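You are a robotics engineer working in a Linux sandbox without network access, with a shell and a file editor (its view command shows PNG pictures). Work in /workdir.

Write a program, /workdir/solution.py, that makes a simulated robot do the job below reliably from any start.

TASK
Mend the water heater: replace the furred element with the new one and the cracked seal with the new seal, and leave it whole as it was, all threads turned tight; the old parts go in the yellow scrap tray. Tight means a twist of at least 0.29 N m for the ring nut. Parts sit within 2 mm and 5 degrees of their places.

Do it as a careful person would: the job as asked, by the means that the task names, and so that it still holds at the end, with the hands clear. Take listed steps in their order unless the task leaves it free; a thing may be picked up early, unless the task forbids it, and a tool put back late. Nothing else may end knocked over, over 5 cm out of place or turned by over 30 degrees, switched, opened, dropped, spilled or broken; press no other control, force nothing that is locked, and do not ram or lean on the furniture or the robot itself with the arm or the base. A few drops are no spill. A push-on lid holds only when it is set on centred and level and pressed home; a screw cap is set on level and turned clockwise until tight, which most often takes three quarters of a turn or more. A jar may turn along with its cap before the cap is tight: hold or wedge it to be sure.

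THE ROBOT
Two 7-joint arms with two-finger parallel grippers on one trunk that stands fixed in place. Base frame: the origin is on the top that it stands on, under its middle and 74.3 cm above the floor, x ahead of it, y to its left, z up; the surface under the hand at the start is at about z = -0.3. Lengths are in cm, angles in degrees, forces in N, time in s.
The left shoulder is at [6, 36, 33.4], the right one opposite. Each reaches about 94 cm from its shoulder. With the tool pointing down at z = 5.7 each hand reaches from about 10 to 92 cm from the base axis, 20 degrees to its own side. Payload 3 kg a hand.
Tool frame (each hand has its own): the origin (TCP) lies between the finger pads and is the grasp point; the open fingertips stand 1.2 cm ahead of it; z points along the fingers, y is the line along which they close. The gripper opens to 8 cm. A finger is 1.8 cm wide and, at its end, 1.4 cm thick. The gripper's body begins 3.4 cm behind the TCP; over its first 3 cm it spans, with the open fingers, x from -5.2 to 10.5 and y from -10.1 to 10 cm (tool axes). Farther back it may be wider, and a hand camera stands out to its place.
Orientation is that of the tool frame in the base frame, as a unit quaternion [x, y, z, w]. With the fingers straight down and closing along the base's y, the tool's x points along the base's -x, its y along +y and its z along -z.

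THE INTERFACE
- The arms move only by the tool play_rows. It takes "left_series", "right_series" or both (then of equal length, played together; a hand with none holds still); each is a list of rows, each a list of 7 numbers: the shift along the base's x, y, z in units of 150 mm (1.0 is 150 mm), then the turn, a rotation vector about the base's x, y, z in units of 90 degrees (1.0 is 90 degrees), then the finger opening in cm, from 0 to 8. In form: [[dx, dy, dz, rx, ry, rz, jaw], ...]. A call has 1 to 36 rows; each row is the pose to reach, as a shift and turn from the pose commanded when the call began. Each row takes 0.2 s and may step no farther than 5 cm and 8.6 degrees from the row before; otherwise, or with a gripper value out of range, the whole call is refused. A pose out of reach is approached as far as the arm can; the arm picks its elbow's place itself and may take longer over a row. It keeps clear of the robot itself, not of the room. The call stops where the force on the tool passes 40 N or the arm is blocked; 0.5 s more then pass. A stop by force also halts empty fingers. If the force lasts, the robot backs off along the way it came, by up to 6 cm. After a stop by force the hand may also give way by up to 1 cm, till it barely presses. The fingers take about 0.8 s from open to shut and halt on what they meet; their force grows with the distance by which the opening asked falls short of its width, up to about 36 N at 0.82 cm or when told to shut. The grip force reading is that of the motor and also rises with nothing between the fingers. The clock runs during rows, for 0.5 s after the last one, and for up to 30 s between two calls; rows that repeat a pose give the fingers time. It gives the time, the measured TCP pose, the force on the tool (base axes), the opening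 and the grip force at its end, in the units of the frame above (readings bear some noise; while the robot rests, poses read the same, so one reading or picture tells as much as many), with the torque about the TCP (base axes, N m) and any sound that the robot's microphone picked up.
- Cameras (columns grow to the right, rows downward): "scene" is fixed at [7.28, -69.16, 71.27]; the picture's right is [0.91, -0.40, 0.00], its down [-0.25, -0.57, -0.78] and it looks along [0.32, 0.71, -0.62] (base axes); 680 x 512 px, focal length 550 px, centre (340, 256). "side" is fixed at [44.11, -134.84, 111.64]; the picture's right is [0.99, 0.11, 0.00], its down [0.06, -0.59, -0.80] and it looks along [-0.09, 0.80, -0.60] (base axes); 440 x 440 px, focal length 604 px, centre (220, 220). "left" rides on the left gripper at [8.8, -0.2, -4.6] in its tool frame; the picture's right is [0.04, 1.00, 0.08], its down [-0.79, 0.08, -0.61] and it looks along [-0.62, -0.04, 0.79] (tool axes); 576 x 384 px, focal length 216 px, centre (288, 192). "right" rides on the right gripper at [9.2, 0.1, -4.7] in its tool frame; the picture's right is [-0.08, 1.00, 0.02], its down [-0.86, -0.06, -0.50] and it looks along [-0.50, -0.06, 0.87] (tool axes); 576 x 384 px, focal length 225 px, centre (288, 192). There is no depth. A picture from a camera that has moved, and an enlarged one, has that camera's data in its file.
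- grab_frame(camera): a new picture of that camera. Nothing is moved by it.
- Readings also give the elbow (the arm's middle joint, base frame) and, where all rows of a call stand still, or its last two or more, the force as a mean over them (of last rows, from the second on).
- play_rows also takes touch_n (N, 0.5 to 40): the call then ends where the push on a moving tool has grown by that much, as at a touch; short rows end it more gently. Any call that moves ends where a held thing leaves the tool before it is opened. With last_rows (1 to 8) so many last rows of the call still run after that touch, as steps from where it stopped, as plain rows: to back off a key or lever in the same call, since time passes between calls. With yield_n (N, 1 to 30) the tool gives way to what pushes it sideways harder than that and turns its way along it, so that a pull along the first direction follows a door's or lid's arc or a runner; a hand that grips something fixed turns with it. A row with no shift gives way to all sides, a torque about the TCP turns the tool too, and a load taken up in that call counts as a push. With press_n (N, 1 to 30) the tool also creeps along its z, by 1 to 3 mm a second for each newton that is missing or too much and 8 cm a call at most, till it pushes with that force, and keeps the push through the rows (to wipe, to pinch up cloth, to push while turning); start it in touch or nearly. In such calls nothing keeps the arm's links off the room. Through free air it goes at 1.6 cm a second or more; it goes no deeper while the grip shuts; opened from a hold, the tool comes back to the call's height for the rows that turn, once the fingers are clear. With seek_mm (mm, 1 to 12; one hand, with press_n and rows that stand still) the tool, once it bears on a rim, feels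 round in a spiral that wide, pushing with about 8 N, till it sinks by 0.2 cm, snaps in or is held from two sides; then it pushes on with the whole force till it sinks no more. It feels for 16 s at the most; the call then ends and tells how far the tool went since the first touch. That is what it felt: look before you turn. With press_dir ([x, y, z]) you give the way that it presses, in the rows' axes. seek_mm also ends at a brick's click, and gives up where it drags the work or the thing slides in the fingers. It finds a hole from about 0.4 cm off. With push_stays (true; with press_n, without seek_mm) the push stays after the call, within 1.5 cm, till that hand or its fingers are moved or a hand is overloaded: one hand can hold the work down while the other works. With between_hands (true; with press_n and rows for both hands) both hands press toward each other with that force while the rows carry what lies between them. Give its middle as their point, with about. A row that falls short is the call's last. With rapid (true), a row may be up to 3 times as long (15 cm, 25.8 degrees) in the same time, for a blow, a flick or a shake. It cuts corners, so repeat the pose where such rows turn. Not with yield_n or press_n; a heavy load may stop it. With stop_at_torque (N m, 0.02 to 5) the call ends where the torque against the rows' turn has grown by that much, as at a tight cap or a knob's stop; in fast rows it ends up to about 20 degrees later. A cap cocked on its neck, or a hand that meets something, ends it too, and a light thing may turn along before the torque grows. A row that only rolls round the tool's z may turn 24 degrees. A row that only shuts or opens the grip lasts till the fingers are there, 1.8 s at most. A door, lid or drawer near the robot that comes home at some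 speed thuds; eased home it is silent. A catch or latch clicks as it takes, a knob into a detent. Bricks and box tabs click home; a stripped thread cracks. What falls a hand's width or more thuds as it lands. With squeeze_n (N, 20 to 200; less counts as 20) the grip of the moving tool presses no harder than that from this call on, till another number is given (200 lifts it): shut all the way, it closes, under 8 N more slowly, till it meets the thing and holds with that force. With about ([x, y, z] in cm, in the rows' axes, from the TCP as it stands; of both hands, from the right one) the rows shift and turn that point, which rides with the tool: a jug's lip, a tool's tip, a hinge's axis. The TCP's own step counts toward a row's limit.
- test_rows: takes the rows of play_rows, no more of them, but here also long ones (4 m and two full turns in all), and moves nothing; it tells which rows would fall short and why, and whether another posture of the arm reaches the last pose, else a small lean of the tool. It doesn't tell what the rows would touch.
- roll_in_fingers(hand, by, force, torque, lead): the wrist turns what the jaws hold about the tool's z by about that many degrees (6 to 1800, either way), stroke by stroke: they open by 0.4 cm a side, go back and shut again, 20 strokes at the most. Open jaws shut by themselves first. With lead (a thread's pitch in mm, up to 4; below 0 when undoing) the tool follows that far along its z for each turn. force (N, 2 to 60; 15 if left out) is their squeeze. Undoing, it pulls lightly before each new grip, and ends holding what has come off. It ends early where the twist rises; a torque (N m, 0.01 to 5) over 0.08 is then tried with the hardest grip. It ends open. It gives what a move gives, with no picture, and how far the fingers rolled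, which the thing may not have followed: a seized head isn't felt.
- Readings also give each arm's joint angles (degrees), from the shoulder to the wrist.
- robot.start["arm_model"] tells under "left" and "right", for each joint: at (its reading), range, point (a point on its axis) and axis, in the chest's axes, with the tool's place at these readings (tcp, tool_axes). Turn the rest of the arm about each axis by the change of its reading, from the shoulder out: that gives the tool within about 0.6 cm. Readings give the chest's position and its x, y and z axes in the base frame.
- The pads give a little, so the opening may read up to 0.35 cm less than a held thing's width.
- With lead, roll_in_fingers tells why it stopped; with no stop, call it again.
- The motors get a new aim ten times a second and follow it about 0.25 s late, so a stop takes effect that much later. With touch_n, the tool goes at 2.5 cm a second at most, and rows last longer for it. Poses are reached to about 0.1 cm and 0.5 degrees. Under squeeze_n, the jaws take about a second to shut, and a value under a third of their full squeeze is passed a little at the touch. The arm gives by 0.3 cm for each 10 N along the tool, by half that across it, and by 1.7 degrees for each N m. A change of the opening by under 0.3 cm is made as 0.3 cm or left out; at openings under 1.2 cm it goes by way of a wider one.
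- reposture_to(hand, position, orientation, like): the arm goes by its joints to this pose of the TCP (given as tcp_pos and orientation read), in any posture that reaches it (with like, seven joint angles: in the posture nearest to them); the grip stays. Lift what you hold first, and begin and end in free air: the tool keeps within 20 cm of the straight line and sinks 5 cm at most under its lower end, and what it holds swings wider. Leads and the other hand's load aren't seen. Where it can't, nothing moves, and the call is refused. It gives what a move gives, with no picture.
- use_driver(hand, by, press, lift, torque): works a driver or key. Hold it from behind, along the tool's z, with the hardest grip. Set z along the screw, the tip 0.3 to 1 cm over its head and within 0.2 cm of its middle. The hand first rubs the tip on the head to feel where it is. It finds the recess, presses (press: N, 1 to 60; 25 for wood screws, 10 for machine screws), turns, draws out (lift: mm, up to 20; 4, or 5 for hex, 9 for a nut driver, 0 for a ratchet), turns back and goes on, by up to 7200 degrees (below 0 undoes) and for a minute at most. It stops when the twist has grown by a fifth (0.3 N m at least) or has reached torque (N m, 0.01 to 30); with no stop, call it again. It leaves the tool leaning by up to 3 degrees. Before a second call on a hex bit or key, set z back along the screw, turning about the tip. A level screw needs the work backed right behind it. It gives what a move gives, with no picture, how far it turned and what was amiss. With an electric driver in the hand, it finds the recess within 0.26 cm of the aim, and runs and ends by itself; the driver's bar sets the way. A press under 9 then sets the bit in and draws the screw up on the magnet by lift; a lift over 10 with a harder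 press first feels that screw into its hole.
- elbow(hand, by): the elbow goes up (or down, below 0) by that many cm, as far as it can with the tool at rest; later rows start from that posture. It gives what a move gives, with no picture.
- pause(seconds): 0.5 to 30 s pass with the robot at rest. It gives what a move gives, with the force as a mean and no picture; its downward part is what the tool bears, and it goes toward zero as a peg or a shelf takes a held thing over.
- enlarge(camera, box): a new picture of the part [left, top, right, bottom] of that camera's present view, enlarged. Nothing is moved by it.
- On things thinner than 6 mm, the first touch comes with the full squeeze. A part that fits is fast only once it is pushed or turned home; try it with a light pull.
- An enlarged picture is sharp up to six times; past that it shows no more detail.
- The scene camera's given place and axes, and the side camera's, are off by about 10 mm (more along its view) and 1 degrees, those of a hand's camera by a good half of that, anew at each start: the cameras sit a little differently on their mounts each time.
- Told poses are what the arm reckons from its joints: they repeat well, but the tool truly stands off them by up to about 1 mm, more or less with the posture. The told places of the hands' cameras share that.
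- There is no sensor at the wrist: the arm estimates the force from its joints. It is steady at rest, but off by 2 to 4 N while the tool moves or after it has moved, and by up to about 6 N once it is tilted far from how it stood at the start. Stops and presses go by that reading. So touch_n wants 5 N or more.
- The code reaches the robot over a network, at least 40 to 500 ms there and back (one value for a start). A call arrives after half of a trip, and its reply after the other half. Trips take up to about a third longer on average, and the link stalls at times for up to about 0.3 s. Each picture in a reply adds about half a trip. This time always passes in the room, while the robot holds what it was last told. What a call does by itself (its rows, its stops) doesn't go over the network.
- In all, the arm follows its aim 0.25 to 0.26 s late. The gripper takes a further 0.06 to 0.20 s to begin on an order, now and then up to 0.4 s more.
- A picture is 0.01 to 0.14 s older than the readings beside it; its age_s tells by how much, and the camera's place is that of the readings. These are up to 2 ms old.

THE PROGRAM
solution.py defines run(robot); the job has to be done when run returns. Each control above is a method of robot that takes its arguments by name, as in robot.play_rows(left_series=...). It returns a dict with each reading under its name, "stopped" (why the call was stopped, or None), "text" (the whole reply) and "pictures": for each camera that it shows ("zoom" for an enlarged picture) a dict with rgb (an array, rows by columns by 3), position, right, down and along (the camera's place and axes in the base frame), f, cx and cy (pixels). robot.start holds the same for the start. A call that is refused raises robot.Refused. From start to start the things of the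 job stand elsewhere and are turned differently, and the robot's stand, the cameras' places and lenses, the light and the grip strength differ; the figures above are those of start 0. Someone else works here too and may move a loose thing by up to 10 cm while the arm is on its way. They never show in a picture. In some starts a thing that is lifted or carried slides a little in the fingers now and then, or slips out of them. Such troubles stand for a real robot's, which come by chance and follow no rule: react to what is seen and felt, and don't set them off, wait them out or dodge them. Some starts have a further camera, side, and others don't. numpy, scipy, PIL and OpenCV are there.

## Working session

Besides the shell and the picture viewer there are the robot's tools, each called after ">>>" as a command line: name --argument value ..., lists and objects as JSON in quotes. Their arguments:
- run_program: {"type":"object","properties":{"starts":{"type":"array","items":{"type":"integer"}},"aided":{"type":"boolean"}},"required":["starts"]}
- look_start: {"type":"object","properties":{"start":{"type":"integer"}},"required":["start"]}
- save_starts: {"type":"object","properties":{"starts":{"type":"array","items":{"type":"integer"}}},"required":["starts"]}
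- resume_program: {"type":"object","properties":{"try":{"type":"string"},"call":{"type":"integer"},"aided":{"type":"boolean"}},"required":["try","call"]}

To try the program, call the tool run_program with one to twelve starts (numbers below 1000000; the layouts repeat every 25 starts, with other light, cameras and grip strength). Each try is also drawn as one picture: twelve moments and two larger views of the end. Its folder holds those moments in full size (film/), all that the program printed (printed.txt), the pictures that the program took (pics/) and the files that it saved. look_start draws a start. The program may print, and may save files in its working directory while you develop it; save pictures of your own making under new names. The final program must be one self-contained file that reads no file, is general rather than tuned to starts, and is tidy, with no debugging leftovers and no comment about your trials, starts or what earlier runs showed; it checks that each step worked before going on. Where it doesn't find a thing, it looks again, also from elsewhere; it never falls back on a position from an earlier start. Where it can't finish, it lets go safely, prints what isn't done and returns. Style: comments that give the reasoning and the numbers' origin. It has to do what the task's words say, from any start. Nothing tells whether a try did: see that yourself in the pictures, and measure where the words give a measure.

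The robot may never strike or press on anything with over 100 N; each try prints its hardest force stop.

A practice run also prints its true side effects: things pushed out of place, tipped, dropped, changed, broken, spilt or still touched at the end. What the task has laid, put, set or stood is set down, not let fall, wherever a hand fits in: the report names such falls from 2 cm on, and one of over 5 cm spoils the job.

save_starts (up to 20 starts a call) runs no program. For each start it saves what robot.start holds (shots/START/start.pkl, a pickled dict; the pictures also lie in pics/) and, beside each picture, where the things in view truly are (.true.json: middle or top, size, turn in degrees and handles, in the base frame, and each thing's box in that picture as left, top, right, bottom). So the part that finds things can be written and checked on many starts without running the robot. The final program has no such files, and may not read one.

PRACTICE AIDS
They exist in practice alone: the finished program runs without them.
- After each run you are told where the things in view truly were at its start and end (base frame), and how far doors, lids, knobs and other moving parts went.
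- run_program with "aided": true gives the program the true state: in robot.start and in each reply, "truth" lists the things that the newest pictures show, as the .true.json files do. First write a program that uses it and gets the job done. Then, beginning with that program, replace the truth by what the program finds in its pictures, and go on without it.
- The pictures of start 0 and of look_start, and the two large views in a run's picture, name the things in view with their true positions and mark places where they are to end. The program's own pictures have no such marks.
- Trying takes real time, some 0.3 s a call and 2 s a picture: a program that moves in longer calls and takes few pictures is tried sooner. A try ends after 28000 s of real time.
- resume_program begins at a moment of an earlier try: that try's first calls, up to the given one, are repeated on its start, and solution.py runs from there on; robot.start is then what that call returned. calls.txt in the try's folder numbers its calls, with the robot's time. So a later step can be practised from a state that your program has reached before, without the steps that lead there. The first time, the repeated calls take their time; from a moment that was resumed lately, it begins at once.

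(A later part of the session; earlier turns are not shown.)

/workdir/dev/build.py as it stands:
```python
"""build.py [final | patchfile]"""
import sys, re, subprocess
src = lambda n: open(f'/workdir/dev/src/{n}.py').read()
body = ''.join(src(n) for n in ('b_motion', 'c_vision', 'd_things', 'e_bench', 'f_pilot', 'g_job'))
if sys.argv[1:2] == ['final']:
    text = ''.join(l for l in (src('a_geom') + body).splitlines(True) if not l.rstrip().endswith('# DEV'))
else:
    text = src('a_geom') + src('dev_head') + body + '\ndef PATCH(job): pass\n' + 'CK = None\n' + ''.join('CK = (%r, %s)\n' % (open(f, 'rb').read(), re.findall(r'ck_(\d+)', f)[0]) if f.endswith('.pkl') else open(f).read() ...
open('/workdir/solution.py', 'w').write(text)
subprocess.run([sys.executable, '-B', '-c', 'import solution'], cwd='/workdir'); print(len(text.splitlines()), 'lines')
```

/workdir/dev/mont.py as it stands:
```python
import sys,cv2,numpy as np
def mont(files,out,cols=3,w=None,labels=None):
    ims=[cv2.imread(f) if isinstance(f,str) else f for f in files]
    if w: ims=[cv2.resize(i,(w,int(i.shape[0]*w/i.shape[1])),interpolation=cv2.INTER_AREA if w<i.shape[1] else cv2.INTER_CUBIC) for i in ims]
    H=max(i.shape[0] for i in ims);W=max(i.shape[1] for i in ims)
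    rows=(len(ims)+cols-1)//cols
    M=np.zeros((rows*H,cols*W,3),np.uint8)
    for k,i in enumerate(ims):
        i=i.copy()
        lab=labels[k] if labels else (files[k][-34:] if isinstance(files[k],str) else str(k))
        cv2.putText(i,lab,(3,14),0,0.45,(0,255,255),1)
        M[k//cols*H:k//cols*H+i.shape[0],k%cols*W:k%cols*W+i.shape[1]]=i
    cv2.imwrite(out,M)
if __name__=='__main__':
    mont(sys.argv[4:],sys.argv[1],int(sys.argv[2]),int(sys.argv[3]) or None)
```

```bash
cd /workdir; grep -v "^\[[0-9 ]*\]       [rl] " runs/068_start184/log.txt | grep -v "lower\|survey\|in hand" | cut -c1-190 | head -40; python3 dev/build.py
```

```text
[350 1] == fit the new element call 187
[358 1]    straighten right [-19. -37.  35. 123.  24. 109.  10.] [  6. -31.  18. 124.  17. 104.  21.]
[369 2]   go right [ 52.7 -22.6   2.5] [161.0, array([ -0., -15.,  -0.])] cost 4.8 [11.  0. 70.]
[372 2]   saw#1 new element  [ 42.42 -19.03   1.42] lean 85.0 yaw -23.7 s 1.068 [0.97] ERR [-0.37  0.18 -0.05] tilt 85 dyaw 7.3
[373 2]   saw#2 new element  [ 42.42 -19.02   1.4 ] lean 84.9 yaw -23.7 s 1.068 [0.96 0.92] ERR [-0.37  0.18 -0.06] tilt 85 dyaw 7.3
[380 3]   saw#3 new element  [ 42.44 -18.98   3.45] lean 85.4 yaw -25.5 s 1.068 [0.88] ERR [-0.34  0.22  0.03] tilt 85 dyaw 5.5
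[380 3]    route 0 50 [[53, -23, 7], [54, -21, 13], [54, -18, 13], [54, -15, 13], [54, -12, 13], [55, -10, 13], [55, -8, 18]]
[394 3]   go right [55.3 -7.6 10.7] [-90.0, array([ 0., 70., -0.])] cost 5.4 None
[395 4]   saw#4 new element  [55.32 -7.44  8.69] lean 0.7 yaw 90.1 s 1.068 [0.89] ERR [-0.04  0.13 -0.24] tilt 1 dyaw 66.1
[405 4]   saw#5 new element  [55.31 -7.42 -0.32] lean 0.4 yaw 90.0 s 1.068 [0.92] ERR [-0.02  0.15 -0.25] tilt 0 dyaw 66.0
[405 4] == fit the new element call 216
[412 4]    straighten right [ 42. -29.  -9. 125.   8. 101.  35.] [  5. -31.  18. 124.  17. 105.  21.]
[420 4]   go right [55.2 -7.5 10.7] [90.0, array([ 0., -0., -0.])] cost 3.2 [11.  0.  0.]
[422 4]   saw#7 new element  [55.23 -7.55 -0.34] lean 0.1 yaw 90.0 s 1.068 [0.96] ERR [-0.07  0.04 -0.26] tilt 0 dyaw 66.0
[424 4]   saw#8 new element  [55.23 -7.56 -0.34] lean 0.0 yaw 90.0 s 1.068 [0.95 0.97] ERR [-0.06  0.04 -0.27] tilt 0 dyaw 66.0
[424 5]   saw#8 new element pins [55.23 -7.56 -0.34] lean 0.0 yaw 23.9 s 1.068 [1. 1.] ERR [-0.06  0.04 -0.27] tilt 0 dyaw -0.1
[431 5]   saw#9 new element  [55.27 -7.59  1.64] lean 0.1 yaw 23.9 s 1.068 [0.94] ERR [-0.03  0.01 -0.29] tilt 0 dyaw -0.1
[431 5]    route 0 42 [[55, -8, 13], [54, -16, 13], [50, -22, 13], [42, -24, 13], [35, -20, 27], [31, -13, 26]]
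[442 5]   go right [31.2 -7.5 15.3] [71.0, array([ 0.,  0., -0.])] cost 3.0 None
[443 5]   saw#10 new element  [31.35 -7.53 15.65] lean 0.6 yaw 5.7 s 1.068 [0.96] ERR [-0.09  0.01 -0.28] tilt 1 dyaw -0.3
[444 5]   saw#11 new element  [31.2  -7.54 13.38] lean 0.1 yaw 5.7 s 1.068 [0.98] ERR [-0.09 -0.04 -0.35] tilt 0 dyaw -0.3
[459 5]   saw#12 new element  [31.13 -7.52  4.36] lean 0.3 yaw 5.8 s 1.068 [0.95] ERR [-0.14 -0.01 -0.27] tilt 0 dyaw -0.2
[459 5]   saw#12 new element pins [31.13 -7.52  4.36] lean 0.3 yaw 5.9 s 1.068 [0.98] ERR [-0.14 -0.01 -0.27] tilt 0 dyaw -0.1
[459 5]   seat new element [-0.09 -0.04  0.1 ] lean 0.3 twist 0.1
[459 5] == screw the ring nut on tight call 246
[473 7]   go right [16.4 -1.3  3.1] [135.0, array([-0.,  0., -0.])] cost 0.6 [3.5 0.  0. ]
[476 8]   saw#14 ring nut  [16.43 -1.36 -0.35] lean 0.7 yaw -60.0 s 1.068 [0.9] ERR [-0.08 -0.03 -0.08] tilt 0 dyaw -21.0
[478 8]   not located ring nut [0.10666667 0.16546763] [15.18749634 -2.36891864  0.9038829 ]
Trying again to screw the ring nut on tight: the ring nut is not where it was.
[486 8] == screw the ring nut on tight call 260
[493 8]    straighten right [-10. -34.  29. 123.  21. 107.  15.] [  6. -30.  18. 124.  17. 104.  21.]
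[506 9]    straighten right [   8.   -6.   55.  101.  -14.   73. -114.] [  35.   -4.   30.  101.  -17.   74. -111.]
[511 9]   find ring nut 1.5 [(0.65, [32.0, -7.0, 15.0]), (0.65, [32.0, -7.0, 11.0]), (0.59, [31.0, -8.0, 13.0])]
[511 9]   find ring nut 15 [(0.95, [11.0, -9.0, -0.0])]
[511 10]   saw#20 ring nut  [11.06 -9.18 -0.11] lean 1.4 yaw -0.0 s 1.068 [0.99 0.75 0.91 0.92 0.88] ERR [-0.1  -0.08  0.16] tilt 0 dyaw 40.0
[521 13]   go right [11.1 -9.2  3.3] [180.0, array([ -0., -10.,  -0.])] cost 11.5 [  3.5   0.  -10. ]
[523 13]   saw#21 ring nut  [11.1  -9.09 -0.39] lean 0.3 yaw -0.0 s 1.068 [0.81] ERR [-0.11  0.01 -0.12] tilt 0 dyaw 40.0
[526 13]   saw#22 ring nut  [11.14 -9.07 -0.32] lean 0.3 yaw -0.0 s 1.068 [0.82 0.95] ERR [-0.07  0.02 -0.05] tilt 0 dyaw 40.0
[532 13]   saw#23 ring nut  [11.12 -9.04  1.64] lean 0.1 yaw -0.1 s 1.068 [0.98] ERR [-0.08  0.06 -0.08] tilt 0 dyaw 40.9
[532 13]    route 0 25 [[11, -9, 7], [15, -9, 15], [18, -9, 16], [22, -9, 18], [25, -9, 23], [29, -8, 24], [31, -8, 25]]
1772 lines
```

>>> run_program --starts '[179,190,196,197,198,199,200,201,203,204,209,219]' --aided true

```text
start 179: the program ran to its end; ended at 683 s after 384 calls; force stops 0; side effects: none; picture: runs/069_start179/film.png
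truly, at the start (base frame, cm): new seal middle [20.8, 4.9, 0.2], turned -166.0 degrees; new element middle [32.0, -28.8, 6.0], turned -151.0 degrees; ring nut middle [33.2, 2.8, 12.2], turned -95.0 degrees; furred element middle [33.2, 2.8, 10.6], turned -95.0 degrees; yellow scrap tray top [35.7, 22.7, 0.1], turned -96.0 degrees; leaflet middle [63.7, 34.0, 14.1], turned -95.0 degrees; yellow scrap tray middle [35.7, 22.7, 1.2], turned -96.0 degrees; element stand middle [34.6, -12.1, 4.4], turned -111.0 degrees
truly, at the end (base frame, cm): new seal middle [33.2, 2.9, 12.3], turned 171.0 degrees; new element middle [33.2, 2.8, 10.6], turned -95.0 degrees; ring nut middle [33.2, 2.8, 12.1], turned -62.0 degrees; furred element middle [31.4, 23.0, 6.4], turned -57.0 degrees; cracked seal middle [41.1, 26.2, 0.6], turned -17.0 degrees; yellow scrap tray top [35.8, 22.8, 0.1], turned -96.0 degrees
Trying again to screw the ring nut on tight: a pose was out of reach.
The heater is mended, and the old parts are in the tray.
[683 53] end elbow (37.31, 521.9) press None

start 190: the program ran to its end; ended at 676 s after 303 calls; force stops 0; side effects: none; picture: runs/069_start190/film.png
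truly, at the start (base frame, cm): new seal middle [23.2, 8.3, -0.4], turned 57.0 degrees; new element middle [55.6, -23.3, 5.0], turned 136.0 degrees; ring nut middle [36.1, 0.6, 10.8], turned -94.0 degrees; furred element middle [36.1, 0.6, 9.3], turned -94.0 degrees; yellow scrap tray top [30.9, 22.6, -0.5], turned -94.0 degrees; leaflet middle [58.7, 29.0, 11.5], turned -91.0 degrees; element stand middle [39.8, -17.2, 3.6], turned -120.0 degrees; yellow scrap tray middle [30.9, 22.6, 0.5], turned -94.0 degrees
truly, at the end (base frame, cm): new seal middle [36.1, 0.6, 10.9], turned 35.0 degrees; new element middle [36.1, 0.7, 9.3], turned -94.0 degrees; ring nut middle [36.1, 0.6, 10.8], turned -53.0 degrees; furred element middle [26.5, 24.9, 5.4], turned -54.0 degrees; cracked seal middle [36.1, 22.2, 0.0], turned -34.0 degrees; yellow scrap tray top [30.9, 22.7, -0.5], turned -94.0 degrees
Trying again to fit the new seal: the new seal caught on something on the way down.
The heater is mended, and the old parts are in the tray.
[675 39] end elbow (36.12, 473.0) press None

start 196: the program ran to its end; ended at 883 s after 611 calls; force stops 0; side effects: none; picture: runs/069_start196/film.png
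truly, at the start (base frame, cm): new seal middle [16.7, 4.2, 0.4], turned 32.0 degrees; new element middle [30.6, 12.1, 6.9], turned 15.0 degrees; ring nut middle [32.6, 4.9, 12.2], turned -94.0 degrees; furred element middle [32.6, 4.9, 10.6], turned -94.0 degrees; yellow scrap tray top [23.9, 27.5, 0.3], turned -102.0 degrees; yellow scrap tray middle [23.9, 27.5, 1.4], turned -102.0 degrees; leaflet middle [57.5, 22.8, 13.6], turned -99.0 degrees; element stand middle [41.2, -14.7, 4.6], turned -117.0 degrees
truly, at the end (base frame, cm): new seal middle [16.7, 4.2, 0.4], turned 32.0 degrees; new element middle [30.6, 12.1, 6.9], turned 15.0 degrees; ring nut middle [32.6, 4.9, 12.2], turned -94.0 degrees; furred element middle [32.6, 4.9, 10.6], turned -94.0 degrees; yellow scrap tray top [23.9, 27.5, 0.3], turned -102.0 degrees; leaflet middle [57.5, 22.8, 13.6], turned -99.0 degrees; element stand middle [41.2, -14.7, 4.6], turned -117.0 degrees; yellow scrap tray middle [23.9, 27.5, 1.4], turned -102.0 degrees
Trying again to find the heater and the parts: the views of the heater do not agree.
Trying again to find the heater and the parts: the views of the heater do not agree.
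Trying again to find the heater and the parts: the views of the heater do not agree.
Trying again to find the heater and the parts: the views of the heater do not agree.
Trying again to find the heater and the parts: the views of the heater do not agree.
Trying again to find the heater and the parts: the views of the heater do not agree.
Trying again to find the heater and the parts: the views of the heater do not agree.
Trying again to find the heater and the parts: the views of the heater do not agree.
Trying again to find the heater and the parts: the views of the heater do not agree.
Trying again to find the heater and the parts: the views of the heater do not agree.
Trying again to find the heater and the parts: the views of the heater do not agree.
Trying again to find the heater and the parts: the views of the heater do not agree.
Trying again to find the heater and the parts: the views of the heater do not agree.
Trying again to find the heater and the parts: the views of the heater do not agree.
Trying again to find the heater and the parts: the views of the heater do not agree.
Stopped: no attempt to find the heater and the parts worked. Not done: find the heater and the parts; take the ring nut off; put the furred element in
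[883 77] end elbow (36.42, 76.6) press None

start 197: the program ran to its end; ended at 622 s after 297 calls; force stops 0; side effects: none; picture: runs/069_start197/film.png
truly, at the start (base frame, cm): new seal middle [51.4, -7.0, -0.5], turned -24.0 degrees; new element middle [23.9, -11.5, 5.4], turned 127.0 degrees; ring nut middle [34.5, -1.8, 11.6], turned -84.0 degrees; furred element middle [34.5, -1.8, 10.0], turned -84.0 degrees; yellow scrap tray top [21.0, 16.1, -0.6], turned -101.0 degrees; leaflet middle [55.5, 26.6, 13.3], turned -76.0 degrees
truly, at the end (base frame, cm): new seal middle [34.4, -1.9, 11.6], turned 119.0 degrees; new element middle [34.5, -1.8, 10.0], turned 96.0 degrees; ring nut middle [34.5, -1.8, 11.5], turned -106.0 degrees; furred element middle [16.0, 14.9, 5.8], turned -20.0 degrees; cracked seal middle [26.4, 19.0, -0.1], turned -2.0 degrees; yellow scrap tray top [21.0, 16.1, -0.6], turned -101.0 degrees
The heater is mended, and the old parts are in the tray.
[622 43] end elbow (37.09, 621.9) press None

start 198: the program ran to its end; ended at 668 s after 349 calls; force stops 0; side effects: none; picture: runs/069_start198/film.png
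truly, at the start (base frame, cm): new seal middle [28.5, 12.7, -0.4], turned 151.0 degrees; new element middle [52.7, -19.5, 4.7], turned -79.0 degrees; ring nut middle [34.6, 6.5, 10.2], turned -95.0 degrees; furred element middle [34.6, 6.5, 8.8], turned -95.0 degrees; yellow scrap tray top [33.1, 30.1, -0.4], turned -102.0 degrees; leaflet middle [59.8, 28.1, 13.4], turned -94.0 degrees; yellow scrap tray middle [33.1, 30.1, 0.6], turned -102.0 degrees
truly, at the end (base frame, cm): new seal middle [34.6, 6.5, 10.2], turned 147.0 degrees; new element middle [34.6, 6.5, 8.8], turned -95.0 degrees; ring nut middle [34.6, 6.5, 10.1], turned 144.0 degrees; furred element middle [28.0, 30.9, 5.1], turned -82.0 degrees; cracked seal middle [38.5, 28.7, 0.0], turned -43.0 degrees; yellow scrap tray top [33.1, 30.1, -0.4], turned -102.0 degrees
The heater is mended, and the old parts are in the tray.
[668 43] end elbow (38.22, 347.5) press None

start 199: the program ran to its end; ended at 582 s after 309 calls; force stops 0; side effects: none; picture: runs/069_start199/film.png
truly, at the start (base frame, cm): new seal middle [29.6, -3.4, -0.5], turned -123.0 degrees; new element middle [29.1, -15.8, 5.3], turned -2.0 degrees; ring nut middle [35.2, 9.2, 11.4], turned -88.0 degrees; furred element middle [35.2, 9.2, 9.9], turned -88.0 degrees; yellow scrap tray top [28.4, 38.1, -0.6], turned -133.0 degrees; leaflet middle [57.6, 35.9, 12.5], turned -82.0 degrees; element stand middle [44.0, -9.2, 3.7], turned -47.0 degrees; yellow scrap tray middle [28.4, 38.1, 0.5], turned -133.0 degrees
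truly, at the end (base frame, cm): new seal middle [35.2, 9.3, 11.5], turned -60.0 degrees; new element middle [35.2, 9.2, 9.9], turned 91.0 degrees; ring nut middle [35.2, 9.2, 11.3], turned -86.0 degrees; furred element middle [27.5, 41.5, 5.7], turned -93.0 degrees; cracked seal middle [32.6, 34.0, -0.1], turned -76.0 degrees; yellow scrap tray top [28.4, 38.1, -0.6], turned -133.0 degrees
The heater is mended, and the old parts are in the tray.
[582 43] end elbow (35.4, 1.4) press None

start 200: the program ran to its end; ended at 782 s after 440 calls; force stops 0; side effects: none; picture: runs/069_start200/film.png
truly, at the start (base frame, cm): new seal middle [21.3, -27.7, 0.1], turned -154.0 degrees; new element middle [24.3, -16.7, 5.7], turned 133.0 degrees; ring nut middle [34.1, 2.6, 11.6], turned -91.0 degrees; furred element middle [34.1, 2.6, 10.1], turned -91.0 degrees; yellow scrap tray top [28.9, 22.1, 0.1], turned -80.0 degrees; leaflet middle [57.1, 29.3, 13.2], turned -84.0 degrees; element stand middle [44.1, -21.8, 4.2], turned -4.0 degrees; yellow scrap tray middle [28.9, 22.1, 1.1], turned -80.0 degrees
truly, at the end (base frame, cm): new seal middle [34.1, 2.6, 11.7], turned -176.0 degrees; new element middle [17.4, -0.8, 1.8], turned -143.0 degrees; ring nut middle [58.1, -9.4, 1.3], turned 26.0 degrees; furred element middle [24.3, 21.1, 6.0], turned -59.0 degrees; cracked seal middle [31.4, 24.5, 0.5], turned 39.0 degrees; yellow scrap tray top [28.9, 22.1, 0.1], turned -80.0 degrees; yellow scrap tray middle [28.9, 22.1, 1.1], turned -80.0 degrees
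Trying again to fit the new element: stopped in row 11 (right hand): the held thing left the tool.
Trying again to fit the new element: the new element did not stay where it was put.
Trying again to fit the new element: the new element has slid in the fingers.
Trying again to fit the new element: the new element cannot be made out in the fingers.
Trying again to fit the new element: the new element cannot be made out in the fingers.
Trying again to fit the new element: the new element cannot be made out in the fingers.
Trying again to fit the new element: the new element cannot be made out in the fingers.
Trying again to fit the new element: the new element cannot be made out in the fingers.
Trying again to fit the new element: the new element cannot be made out in the fingers.
Trying again to fit the new element: the new element cannot be made out in the fingers.
Trying again to fit the new element: the new element cannot be made out in the fingers.
Trying again to fit the new element: the new element cannot be made out in the fingers.
Trying again to fit the new element: the new element cannot be made out in the fingers.
Trying again to fit the new element: the new element cannot be made out in the fingers.
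Trying again to fit the new element: the new element cannot be made out in the fingers.
Stopped: no attempt to fit the new element worked. Not done: fit the new element; screw the ring nut on tight; see that the old parts are still in the
[782 83] end elbow (39.51, 604.9) press None

start 201: the program ran to its end; ended at 695 s after 378 calls; force stops 0; side effects: none; picture: runs/069_start201/film.png
truly, at the start (base frame, cm): new seal middle [13.5, -6.8, 0.4], turned 48.0 degrees; new element middle [20.0, -21.5, 6.2], turned 8.0 degrees; ring nut middle [36.1, 6.6, 12.5], turned -93.0 degrees; furred element middle [36.1, 6.6, 10.9], turned -93.0 degrees; yellow scrap tray top [27.0, 28.3, 0.3], turned -78.0 degrees; leaflet middle [57.2, 28.9, 13.2], turned -96.0 degrees; yellow scrap tray middle [27.0, 28.3, 1.5], turned -78.0 degrees; element stand middle [39.5, -20.6, 4.7], turned -76.0 degrees
truly, at the end (base frame, cm): new seal middle [36.1, 6.5, 12.5], turned -177.0 degrees; new element middle [36.1, 6.7, 10.9], turned 87.0 degrees; ring nut middle [36.1, 6.6, 12.4], turned -21.0 degrees; furred element middle [31.5, 31.4, 6.7], turned -58.0 degrees; cracked seal middle [27.8, 24.2, 0.8], turned -119.0 degrees; yellow scrap tray top [27.0, 28.3, 0.3], turned -78.0 degrees
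Trying again to screw the ring nut on tight: the ring nut is not where it was.
The heater is mended, and the old parts are in the tray.
[695 51] end elbow (38.59, 411.4) press None

start 203: the program ran to its end; ended at 656 s after 367 calls; force stops 0; side effects: none; picture: runs/069_start203/film.png
truly, at the start (base frame, cm): new seal middle [21.0, -6.0, -0.3], turned 63.0 degrees; new element middle [24.9, -36.5, 5.0], turned -159.0 degrees; ring nut middle [32.3, -10.9, 10.6], turned -94.0 degrees; furred element middle [32.3, -10.9, 9.2], turned -94.0 degrees; yellow scrap tray top [22.6, 15.8, -0.4], turned -69.0 degrees; leaflet middle [59.4, 20.7, 12.6], turned -91.0 degrees; element stand middle [35.0, -27.1, 3.5], turned -41.0 degrees
truly, at the end (base frame, cm): new seal middle [32.3, -11.0, 10.6], turned -141.0 degrees; new element middle [32.3, -10.9, 9.2], turned -96.0 degrees; ring nut middle [32.3, -10.9, 10.5], turned -138.0 degrees; furred element middle [27.2, 19.5, 5.4], turned 12.0 degrees; cracked seal middle [18.4, 11.9, 0.1], turned -68.0 degrees; yellow scrap tray top [22.6, 15.9, -0.4], turned -69.0 degrees
The heater is mended, and the old parts are in the tray.
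[656 42] end elbow (38.3, 5.4) press None

start 204: the program ran to its end; ended at 778 s after 427 calls; force stops 0; side effects: none; picture: runs/069_start204/film.png
truly, at the start (base frame, cm): new seal middle [20.8, 4.9, 0.2], turned -166.0 degrees; new element middle [32.0, -28.8, 6.0], turned -151.0 degrees; ring nut middle [33.2, 2.8, 12.2], turned -95.0 degrees; furred element middle [33.2, 2.8, 10.6], turned -95.0 degrees; yellow scrap tray top [35.7, 22.7, 0.1], turned -96.0 degrees; leaflet middle [63.7, 34.0, 14.1], turned -95.0 degrees; yellow scrap tray middle [35.7, 22.7, 1.2], turned -96.0 degrees; element stand middle [34.6, -12.2, 4.4], turned -111.0 degrees
truly, at the end (base frame, cm): new seal middle [33.1, 2.9, 12.3], turned 170.0 degrees; new element middle [33.2, 2.8, 10.6], turned -95.0 degrees; ring nut middle [33.2, 2.8, 12.1], turned -123.0 degrees; furred element middle [31.2, 23.1, 6.4], turned -56.0 degrees; cracked seal middle [41.0, 26.4, 0.6], turned -17.0 degrees; yellow scrap tray top [35.7, 22.7, 0.1], turned -96.0 degrees
Trying again to put the cracked seal in the tray: the cracked seal does not come free.
Trying again to put the cracked seal in the tray: the cracked seal caught on something on the way down.
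Trying again to put the cracked seal in the tray: the cracked seal has slid in the fingers.
Trying again to screw the ring nut on tight: a pose was out of reach.
The heater is mended, and the old parts are in the tray.
[778 54] end elbow (36.2, 777.6) press None

start 209: the program ran to its end; ended at 651 s after 318 calls; force stops 0; side effects: none; picture: runs/069_start209/film.png
truly, at the start (base frame, cm): new seal middle [54.7, -8.6, 0.2], turned 173.0 degrees; new element middle [48.5, -21.2, 2.0], turned -121.0 degrees; ring nut middle [31.3, -7.5, 12.2], turned -84.0 degrees; furred element middle [31.3, -7.5, 10.7], turned -84.0 degrees; yellow scrap tray top [15.7, 17.4, 0.1], turned -86.0 degrees; leaflet middle [49.8, 29.8, 12.9], turned -93.0 degrees; element stand middle [31.3, -25.8, 4.4], turned -83.0 degrees
truly, at the end (base frame, cm): new seal middle [31.3, -7.4, 12.3], turned -100.0 degrees; new element middle [31.3, -7.4, 10.7], turned -83.0 degrees; ring nut middle [31.3, -7.5, 12.2], turned 142.0 degrees; furred element middle [20.8, 20.4, 6.4], turned -145.0 degrees; cracked seal middle [10.9, 15.0, 0.6], turned -165.0 degrees; yellow scrap tray top [15.7, 17.4, 0.1], turned -86.0 degrees
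The heater is mended, and the old parts are in the tray.
[651 54] end elbow (37.1, 650.7) press None

start 219: the program ran to its end; ended at 891 s after 385 calls; force stops 0; side effects: none; picture: runs/069_start219/film.png
truly, at the start (base frame, cm): new seal middle [16.0, -20.5, -0.1], turned 161.0 degrees; new element middle [43.6, -19.6, 1.7], turned -142.0 degrees; ring nut middle [26.8, -9.5, 11.9], turned -95.0 degrees; furred element middle [26.8, -9.5, 10.4], turned -95.0 degrees; yellow scrap tray top [24.6, 19.4, -0.2], turned -111.0 degrees; leaflet middle [50.9, 24.4, 12.9], turned -94.0 degrees; element stand middle [27.1, -30.6, 4.2], turned -18.0 degrees; yellow scrap tray middle [24.6, 19.4, 0.9], turned -111.0 degrees
truly, at the end (base frame, cm): new seal middle [26.8, -9.5, 12.0], turned 80.0 degrees; new element middle [26.8, -9.5, 10.4], turned -95.0 degrees; ring nut middle [26.8, -9.5, 11.9], turned -141.0 degrees; furred element middle [31.3, 21.5, 6.1], turned -10.0 degrees; cracked seal middle [18.5, 17.6, 0.3], turned -91.0 degrees; yellow scrap tray top [24.6, 19.4, -0.2], turned -111.0 degrees
Trying again to fit the new seal: the new seal lies otherwise than the grip was chosen for.
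Trying again to fit the new element: stopped in row 10 (right hand): the held thing left the tool.
The heater is mended, and the old parts are in the tray.
[890 79] end elbow (39.71, 503.6) press None
```

```bash
cd /workdir; head -32 runs/069_start196/log.txt | cut -c1-200; echo; grep -v "^\[[0-9 ]*\]       [rl] " runs/069_start200/log.txt | sed -n '/== fit the new el/,$p' | grep -v "survey\|straighten\| heater  " | cut -c1-200 | head -70
```

```text
[0 0] == find the heater and the parts call 0
[4 0]    straighten left [-11. -21.  14. 133.   5.  68.   0.] [  2. -20.   2. 133.   1.  67.   4.]
[23 1]    straighten right [  19.   -3.   46.   97.  -12.   79. -113.] [  35.   -2.   31.   97.  -13.   79. -112.]
[27 7]   heater [0.7  0.44 0.49 0.45 0.49 0.4  0.49 0.5  0.46 0.47]
[27 7]   saw#3 heater  [32.82  6.17 -0.01] lean 0.0 yaw -3.8 s 1.044 [0.85 0.81 0.54 0.59] ERR [0.22 1.27 0.11] tilt 0 dyaw 0.2
[27 8]   find leaflet 12 [(0.87, [48.0, 25.0, -0.0]), (0.76, [50.0, 25.0, -0.0]), (0.75, [55.0, 38.0, -0.0])]
[27 8]   saw#3 leaflet  [47.78 24.52 -0.01] lean 0.0 yaw -8.6 s 1.011 [0.82 0.79 0.83 0.95] ERR [  0.07   0.24 -13.61] tilt 0 dyaw 0.4
[27 8]   find wall 20 [(0.92, [69.0, -27.0, -0.0]), (0.78, [69.0, -33.0, -0.0]), (0.75, [70.0, -37.0, -0.0])]
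[27 8]   saw#3 wall  [ 68.59 -26.97  -0.01] lean 0.0 yaw -3.5 s 1.000 [0.8  0.56 0.95 1.  ] 
[42 9]   saw#5 heater  [32.79  6.32 -0.24] lean 0.0 yaw -2.7 s 1.042 [0.38 0.36] ERR [ 0.19  1.42 -0.14] tilt 0 dyaw 1.3
[49 9]   saw#6 heater  [32.49  6.48 -0.03] lean 0.0 yaw -2.5 s 1.024 [0.37 0.33 0.42] ERR [-0.11  1.58 -0.15] tilt 0 dyaw 1.5
[53 9]   saw#7 heater  [32.53  6.64  0.13] lean 0.0 yaw -3.1 s 1.033 [0.37 0.34 0.4  0.35] ERR [-0.07  1.74  0.12] tilt 0 dyaw 0.9
[57 10]   saw#8 heater  [32.31  6.57 -0.14] lean 0.0 yaw -3.4 s 1.034 [0.37 0.25 0.4  0.28 0.89] ERR [-0.29  1.67 -0.14] tilt 0 dyaw 0.6
[62 10]   saw#9 heater  [32.33  6.58 -0.67] lean 0.0 yaw -3.4 s 1.042 [0.35 0.29 0.43 0.3  0.9  0.24] ERR [-0.27  1.68 -0.57] tilt 0 dyaw 0.6
[66 11]   saw#10 heater  [32.43  6.6  -2.07] lean 0.0 yaw -3.7 s 1.086 [0.34 0.29 0.43 0.31 0.85 0.26 0.54] ERR [-0.17  1.7  -1.46] tilt 0 dyaw 0.3
Trying again to find the heater and the parts: the views of the heater do not agree.
[71 11] == find the heater and the parts call 44
[76 11]    straighten right [ 21. -31.   7. 125.  10. 100.  27.] [  6. -33.  18. 125.  15. 101.  21.]
[87 11]    straighten right [   9.   -3.   56.   96.  -12.   79. -114.] [  35.   -2.   31.   96.  -14.   79. -112.]
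[92 13]   heater [0.67 0.45 0.49 0.47 0.58]
[92 13]   saw#14 heater  [32.46  6.64 -0.48] lean 0.0 yaw -3.8 s 1.046 [0.82 0.87 0.46 0.52] ERR [-0.14  1.74 -0.34] tilt 0 dyaw 0.2
[92 13]   find leaflet 15 [(0.92, [48.0, 23.0, -0.0]), (0.78, [50.0, 24.0, -0.0]), (0.77, [48.0, 21.0, -0.0])]
[92 13]   saw#14 leaflet  [47.91 22.53 -0.48] lean 0.0 yaw -8.4 s 1.013 [0.76 0.42 1.   1.  ] ERR [  0.23  -1.71 -14.08] tilt 0 dyaw 0.6
[92 14]   find wall 20 [(0.92, [69.0, -39.0, -0.0]), (0.91, [70.0, -27.0, -0.0]), (0.72, [70.0, -36.0, -0.0])]
[92 14]   saw#14 wall  [ 68.94 -39.    -0.48] lean 0.0 yaw -3.6 s 1.000 [0.72 0.84 1.   0.92] 
[101 14]   saw#16 heater  [31.96  6.7  -0.5 ] lean 0.0 yaw -3.7 s 1.052 [0.38 0.29] ERR [-0.64  1.8  -0.28] tilt 0 dyaw 0.3
[108 14]   saw#17 heater  [32.06  6.51 -0.57] lean 0.0 yaw -3.5 s 1.043 [0.36 0.29 0.37] ERR [-0.54  1.61 -0.47] tilt 0 dyaw 0.5
[112 15]   saw#18 heater  [32.17  6.64 -0.47] lean 0.0 yaw -3.7 s 1.046 [0.38 0.26 0.43 0.39] ERR [-0.43  1.74 -0.33] tilt 0 dyaw 0.3
[117 15]   saw#19 heater  [31.72  6.54 -0.63] lean 0.0 yaw -3.5 s 1.070 [0.37 0.28 0.37 0.28 0.83] ERR [-0.88  1.64 -0.2 ] tilt 0 dyaw 0.5
[121 16]   saw#20 heater  [31.55  6.74 -0.4 ] lean 0.0 yaw -3.0 s 1.075 [0.34 0.3  0.35 0.28 0.88 0.24] ERR [-1.05  1.84  0.09] tilt 0 dyaw 1.0
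[125 16]   saw#21 heater  [31.5   6.83  0.  ] lean 0.0 yaw -3.3 s 1.061 [0.4  0.26 0.42 0.32 0.88 0.21 0.26] ERR [-1.1   1.93  0.32] tilt 0 dyaw 0.7
Trying again to find the heater and the parts: the views of the heater do not agree.

[423 41] == fit the new element call 225
[453 42]   go right [ 24.1 -16.7  10.1] [60.0, array([-0., 40.,  0.])] cost 10.4 [10.4  0.  40. ]
[456 42]   saw#52 new element  [ 24.26 -16.82  -0.47] lean 0.4 yaw -0.0 s 1.009 [0.87] ERR [-0.03 -0.08 -0.43] tilt 0 dyaw -43.0
[458 43]   saw#53 new element  [ 24.27 -16.81  -0.47] lean 0.4 yaw -0.0 s 1.009 [0.88 0.88] ERR [-0.03 -0.07 -0.43] tilt 0 dyaw -43.0
[458 43]   saw#53 new element pins [ 24.27 -16.81  -0.47] lean 0.4 yaw 42.6 s 1.009 [0.9  0.98] ERR [-0.03 -0.07 -0.43] tilt 0 dyaw -0.4
[461 43]    lower False 0.06
[464 44]   saw#54 new element  [ 24.38 -16.73   1.52] lean 0.6 yaw 42.6 s 1.009 [0.93] ERR [ 0.04  0.02 -0.35] tilt 0 dyaw -0.4
[464 44]    in hand [-0.11 -0.05 -0.17] [-0.  -0.9 -0. ]
[464 44]    route 0 36 [[24, -17, 13], [22, -13, 13], [21, -9, 13], [25, -5, 13], [28, -2, 18], [31, 1, 25]]
Trying again to fit the new element: stopped in row 11 (right hand): the held thing left the tool.
[475 44] == fit the new element call 254
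[498 45]   find new element 1.5 [(0.66, [34.0, 2.0, 4.0]), (0.59, [34.0, 3.0, 6.0]), (0.56, [34.0, 3.0, 8.0])]
[498 45]   find new element 15 [(0.7, [23.0, -10.0, -0.0])]
[498 47]   find new element 15 [(0.92, [23.0, -7.0, 1.0]), (0.78, [17.0, -18.0, 1.0]), (0.75, [24.0, -9.0, 1.0])]
[498 48]   saw#59 new element  [22.48 -7.38  1.19] lean 84.6 yaw -119.9 s 1.009 [0.88 0.95 0.86 0.79 0.86] ERR [ 0.05  0.25 -0.07] tilt 85 dyaw -5.9
[531 50]   go left [ 19.8 -13.1   1.9] [-295.0, array([ -0., -15.,  -0.])] cost 48.0 [ 6.4  0.  70. ]
[533 50]   saw#60 new element  [22.48 -7.48  1.27] lean 84.3 yaw -119.6 s 1.009 [0.94] ERR [0.08 0.15 0.03] tilt 85 dyaw -5.6
[535 50]   saw#61 new element  [22.47 -7.48  1.31] lean 84.5 yaw -119.8 s 1.009 [0.94 0.94] ERR [0.07 0.15 0.07] tilt 85 dyaw -5.8
[538 50]    lower False -0.04
[541 51]   saw#62 new element  [23.   -7.74  2.26] lean 79.3 yaw -117.2 s 1.009 [0.79] ERR [ 0.38  0.07 -0.48] tilt 85 dyaw -3.2
[541 51]    in hand [ 0.28 -0.6   1.05] [1.2 5.2 2.5]
[541 54]    cramped 0.2 [[20, -13, 6], [21, -14, 9], [23, -15, 9], [25, -15, 10], [27, -15, 10], [29, -16, 9], [31, -16, 13]]
[554 54]   go left [ 30.7 -15.7   6.3] [-178.0, array([-4., 65.,  0.])] cost 31.9 None
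[556 55]   saw#63 new element  [ 31.95 -14.7    8.73] lean 5.7 yaw 0.3 s 1.009 [0.87] ERR [ 0.88  0.67 -0.46] tilt 6 dyaw -6.7
[556 55]    in hand [ 0.34 -0.81  0.81] [2.2 4.2 3.6]
[560 55]    lower False 0.07
[563 55]    lower True -0.33
[567 56]   not located new element [0.26966292] [ 29.72574544 -17.6644208    0.16445329]
Trying again to fit the new element: the new element did not stay where it was put.
[574 56] == fit the new element call 303
[610 57]   find new element 1.5 [(0.65, [34.0, 2.0, 4.0]), (0.62, [34.0, 3.0, 9.0]), (0.57, [34.0, 3.0, 6.0])]
[610 57]   find new element 15 [(0.53, [28.0, -11.0, 0.0])]
[610 59]   find new element 15 [(0.96, [30.0, -23.0, 1.0]), (0.79, [28.0, -12.0, 1.0]), (0.71, [26.0, -13.0, 2.0])]
[610 59]   saw#69 new element  [ 30.42 -23.29   1.2 ] lean 84.8 yaw 108.2 s 1.009 [0.98 0.87 0.92 0.98 0.95] ERR [ 0.03 -0.22 -0.07] tilt 85 dyaw -7.8
[634 60]   go left [ 26.5 -13.7   2.3] [-67.0, array([  0., -15.,  -0.])] cost 27.2 [10.4  0.  70. ]
[636 60]   saw#70 new element  [ 30.5  -23.33   1.36] lean 84.8 yaw 108.2 s 1.009 [0.95] ERR [ 0.07 -0.27  0.08] tilt 85 dyaw -7.8
[638 60]   saw#71 new element  [ 30.51 -23.32   1.37] lean 84.8 yaw 108.2 s 1.009 [0.95 0.92] ERR [ 0.08 -0.26  0.09] tilt 85 dyaw -7.8
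[640 60]    lower False -0.0
[644 61]   not located new element [0.55284553] [ 30.52055543 -23.32143238   3.24996981]
[644 61]    in hand [-0. -0.  0.] [-0.  0.  0.]
[644 61]    route 0 37 [[26, -14, 7], [26, -14, 20], [28, -12, 25], [30, -8, 25], [32, -4, 25], [33, 0, 25], [34, 2, 25]]
[654 61]   go left [34.1  2.5 14.5] [-180.0, array([-0., 70.,  0.])] cost 22.7 None
[656 62]   saw#73 new element  [37.31  2.78 15.52] lean 16.8 yaw -0.3 s 1.009 [0.69] ERR [ 1.55  0.12 -0.09] tilt 0 dyaw -32.3
[656 62]    in hand [ 1.5  -0.32  2.91] [ 0.9 16.8  1.6]
Trying again to fit the new element: the new element has slid in the fingers.
[660 62] == fit the new element call 346
[660 63]   saw#74 new element  [37.31  2.73 15.48] lean 16.8 yaw -0.3 s 1.009 [0.68] ERR [ 1.56  0.09 -0.13] tilt 0 dyaw -32.3
[660 63]    in hand [-0.03  0.06  0.02] [-0.1  0.  -0.2]
[660 64]    cramped 0.0 [[34, 2, 25], [34, 2, 25], [34, 3, 26], [34, 3, 26]]
[664 64]   go left [33.9  2.5 14.6] [-179.0, array([-2., 53., -0.])] cost 21.2 None
[666 65]   not located new element [0.48484848] [34.44666559  2.83170859 15.24291543]
[666 65]    in hand [-0. -0. -0.] [0. 0. 0.]
Trying again to fit the new element: the new element cannot be made out in the fingers.
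[670 65] == fit the new element call 353
[670 66]   not located new element [0.58762887] [37.38133987  3.25439694 16.38275771]
[670 66]    in hand [0. 0. 0.] [0. 0. 0.]
[673 66]   go left [33.9  2.5 14.6] [-179.0, array([-2., 53., -0.])] cost 27.2 None
[674 67]   not located new element [0.60606061] [37.68990949  3.16782539 16.41273676]
[674 67]    in hand [0. 0. 0.] [-0. -0. -0.]
Trying again to fit the new element: the new element cannot be made out in the fingers.
[678 67] == fit the new element call 360
[678 67]   not located new element [0.57142857] [34.48453836  1.8558844  15.63182316]
[678 67]    in hand [ 0.  0. -0.] [-0. -0. -0.]
[680 67]   go left [33.9  2.5 14.6] [-179.0, array([-2., 53., -0.])] cost 33.2 None
[681 68]   not located new element [0.46376812] [30.76652663  2.59820377 14.59215226]
[681 68]    in hand [ 0.  0. -0.] [-0.  0.  0.]
Trying again to fit the new element: the new element cannot be made out in the fingers.
[686 68] == fit the new element call 367
[686 69]   not located new element [0.464] [33.93204647  2.34552923 15.21583702]
[686 69]    in hand [0. 0. 0.] [-0.  0. -0.]
```

```bash
cd /workdir; rm -f /tmp/m.png; python3 dev/lab2.py 3 520 069_start196:0,1,2,3,5 069_start200:62,63,72,73 2>&1 | tail -3; sed -n 1,149p dev/src/c_vision.py
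```

```text
# ----------------------------------------------------------------------------
# Seeing. Colours change too much from bench to bench to rely on, so things are
# found and measured by laying the edges of their shapes over the pictures.
# ----------------------------------------------------------------------------

SHARP, ROUGH = 0.02, 0.08  # how far a real edge strays from its model: turned, or faceted or wound
FAINT_SLOPE = 4.0          # grey levels a pixel; grain and the mottling of the bench stay below it


class Lathe:
    """A body of revolution. Each corner of its section is (radius, height, rim, side):
    the tolerances of the rim there and of the side up to the next corner, 0 if unused."""

    CELL = 0.04  # the grain of the section's bitmap, which tells what the body hides

    def __init__(self, corners, offset=(0, 0, 0)):
        self.corners, self.offset = np.array(corners, float), np.array(offset, float)
        cells = np.round(self.corners[:, :2] / self.CELL).astype(np.int32) + (0, 1)
        self.section = np.zeros(cells.max(axis=0)[::-1] + 2, np.uint8)
        cv2.fillPoly(self.section, [cells], 1)

    def raised(self, height):
        return Lathe(self.corners, self.offset + height * Z)

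    def edges(self, eye, spacing):
        """Rows of point, tangent and tolerance along the rims and the two skylines."""
        eye = eye - self.offset
        rows = [np.zeros((0, 7))]
        for (radius, height, rim, side), (radius2, height2, _, _) in zip(self.corners, np.roll(self.corners, -1, 0)):
            if rim:
                out = spokes(max(8, int(2 * np.pi * radius / spacing)))
                rows.append(np.c_[out * radius + height * Z, np.cross(Z, out), np.full(len(out), rim)])
            if side:
                # The line of sight grazes the side where the side's normal is square to it.
                slope = (radius2 - radius) / (height2 - height)
                cosine = (radius + slope * (eye[2] - height)) / max(length(eye[:2]), 1e-6)
                for sign in (-1, 1) if abs(cosine) < 1 else ():
                    out = turn((heading(eye) + sign * np.degrees(np.arccos(cosine))) * Z)[:3, 0]
                    rows.append(straight_edge(out * radius + height * Z, out * radius2 + height2 * Z, spacing, side))
        return np.concatenate(rows) + np.r_[self.offset, 0, 0, 0, 0]

    def hides(self, eye, points):
        steps = np.geomspace(0.25, 14, 32)[:, None, None]
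        along = points - self.offset + steps * unit(eye - points)
        rows, columns = self.section.shape
        row = np.clip(np.round(along[..., 2] / self.CELL).astype(int) + 1, 0, rows - 1)
        # Two cells further out, so that a skyline is not hidden by the side it grazes.
        column = np.clip(np.round(length(along[..., :2]) / self.CELL).astype(int), 0, columns - 1)
        return (self.section[row, column] & self.section[row, np.minimum(column + 2, columns - 1)]).any(axis=0)


def straight_edge(start, end, spacing, tolerance):
    start, end = np.array(start, float), np.array(end, float)
    count = max(1, round(length(end - start) / spacing))
    shares = (np.arange(count)[:, None] + 0.5) / count
    return np.c_[start + shares * (end - start), np.tile(np.r_[unit(end - start), tolerance], (count, 1))]


class Shape:
    """What a thing shows of itself: turned bodies, chains of straight edges, and blocks that hide some."""

    def __init__(self, lathes=(), chains=(), blocks=(), spacing=0.3, tolerance=2 * SHARP):
        self.lathes, self.blocks, self.spacing = lathes, blocks, spacing
        self.lines = [straight_edge(a, b, 2 * spacing, tolerance) for chain in chains for a, b in zip(chain, chain[1:])]

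    def outline(self, eye):
        """Points, tangents and tolerances of the edges in sight of an eye, all in the shape's own frame."""
        rows = np.concatenate(self.lines + [lathe.edges(eye, self.spacing) for lathe in self.lathes])
        seen = length(np.cross(rows[:, 3:6], unit(eye - rows[:, :3]))) > 0.3  # not end on
        for lathe in self.lathes:
            seen[seen] = ~lathe.hides(eye, rows[seen, :3])
        for block in self.blocks:
            seen[seen] = ~block.hides(eye, rows[seen, :3], -0.1)
        seen[0] |= not seen.any()  # a wild guess may put the eye inside the shape; one point keeps the sums defined
        return rows[seen, :3], rows[seen, 3:6], rows[seen, 6]


class View:
    """A picture of a hand's camera, and the solids known to screen parts of it.
    Its pose follows what is learnt about the camera's seat."""

    def __init__(self, arm, picture, screens=()):
        self.arm, self.told, self.screens = arm, camera_pose(picture), screens
        self.focal = picture['f']
        self.centre = np.array([picture['cx'], picture['cy']]) - 0.5  # to array indices
        self.image = cv2.GaussianBlur(np.float32(picture['rgb']), (0, 0), 0.9)
        self.fields = {}
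        SNAP(self, picture)  # DEV
        self.free = np.zeros(self.image.shape[:2], np.uint8)
        self.free[3:-3, 3:-3] = 1
        to_camera = np.linalg.inv(arm.mount @ arm.camera_error)
        for box in arm.finger_boxes(arm.gap) + [((-2.2, -10.3, -4.5), (2.2, 10.3, -3.4))]:
            corners = self.pixels(carry(to_camera, box_points(*box, spacing=99)))
            cv2.fillConvexPoly(self.free, cv2.convexHull(np.int32(corners)), 0)

    @property
    def pose(self):
        return self.told @ self.arm.camera_error

    def pixels(self, points):
        """The picture's column and row for points in the camera's frame."""
        return self.centre + self.focal * points[..., :2] / np.maximum(points[..., 2:], 0.5)

    def at(self, layer, pixels):
        height, width = self.free.shape
        return layer[np.clip(pixels[..., 1] + 0.5, 0, height - 1).astype(np.intp),
                     np.clip(pixels[..., 0] + 0.5, 0, width - 1).astype(np.intp)]

    def edge_field(self, slack):
        """For each pixel a vector that tells how surely an edge runs within slack pixels (its length,
        under 1) and which way (half its angle). Clutter averages out to nothing in it."""
        level = max(0, round(2 * np.log2(max(slack, 0.1))) + 1)
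        if level not in self.fields:
            slope = (cv2.Sobel(self.image, cv2.CV_32F, 1, 0) + 1j * cv2.Sobel(self.image, cv2.CV_32F, 0, 1)) / 8
            field = (slope ** 2).sum(axis=2)
            field = field / (np.abs(field) + FAINT_SLOPE ** 2) * self.free
            if level:
                spread = 2 ** (level / 2 - 1)
                field = cv2.GaussianBlur(field.real, (0, 0), spread) + 1j * cv2.GaussianBlur(field.imag, (0, 0), spread)
                field *= np.hypot(1, spread / 1.8)  # an edge is a ridge about 1.8 px wide; keep its height
                field /= np.maximum(1, np.abs(field))
            self.fields[level] = np.float32(np.dstack([field.real, field.imag]))
        return self.fields[level]

    def trace(self, shape, to_camera):
        """A shape's outline: own points, the same in the camera's frame, normals in the picture, tolerances."""
        own, tangents, tolerances = shape.outline(place_of(np.linalg.inv(to_camera)))
        points = carry(to_camera, own)
        along = unit(self.pixels(carry(to_camera, own + 0.05 * tangents)) - self.pixels(points))
        return own, points, along[:, ::-1] * (1, -1), tolerances

    def nearest_edges(self, pixels, normals, reach):
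        """Looks along each normal, up to reach pixels: the offset of the likeliest edge and its strength."""
        steps = np.linspace(-1, 1, 33)
        tangents = normals[:, ::-1] * (1, -1)
        profile = 0
        for aside in (-2, 0, 2):
            spots = (pixels + aside * tangents)[:, None] + (reach[:, None] * steps)[..., None] * normals[:, None]
            profile = profile + cv2.remap(self.image, np.float32(spots), None, cv2.INTER_CUBIC,
                                          borderMode=cv2.BORDER_REPLICATE) / 3
        slope = length(profile[:, 4:] - profile[:, :-4]) / (reach[:, None] / 4)
        left, middle, right = slope[:, :-2], slope[:, 1:-1], slope[:, 2:]
        strength = middle ** 2 / (middle ** 2 + FAINT_SLOPE ** 2) * ((middle > left) & (middle >= right))
        best = np.arange(len(pixels)), np.argmax(strength * middle ** 0.3 * np.exp(-1.5 * steps[3:-3] ** 2), axis=1)
        crest = (right - left)[best] / np.maximum(2 * (2 * middle - left - right)[best], 1e-6)
        return (steps[3:-3][best[1]] + np.clip(crest, -0.5, 0.5) / 16) * reach, strength[best]
```

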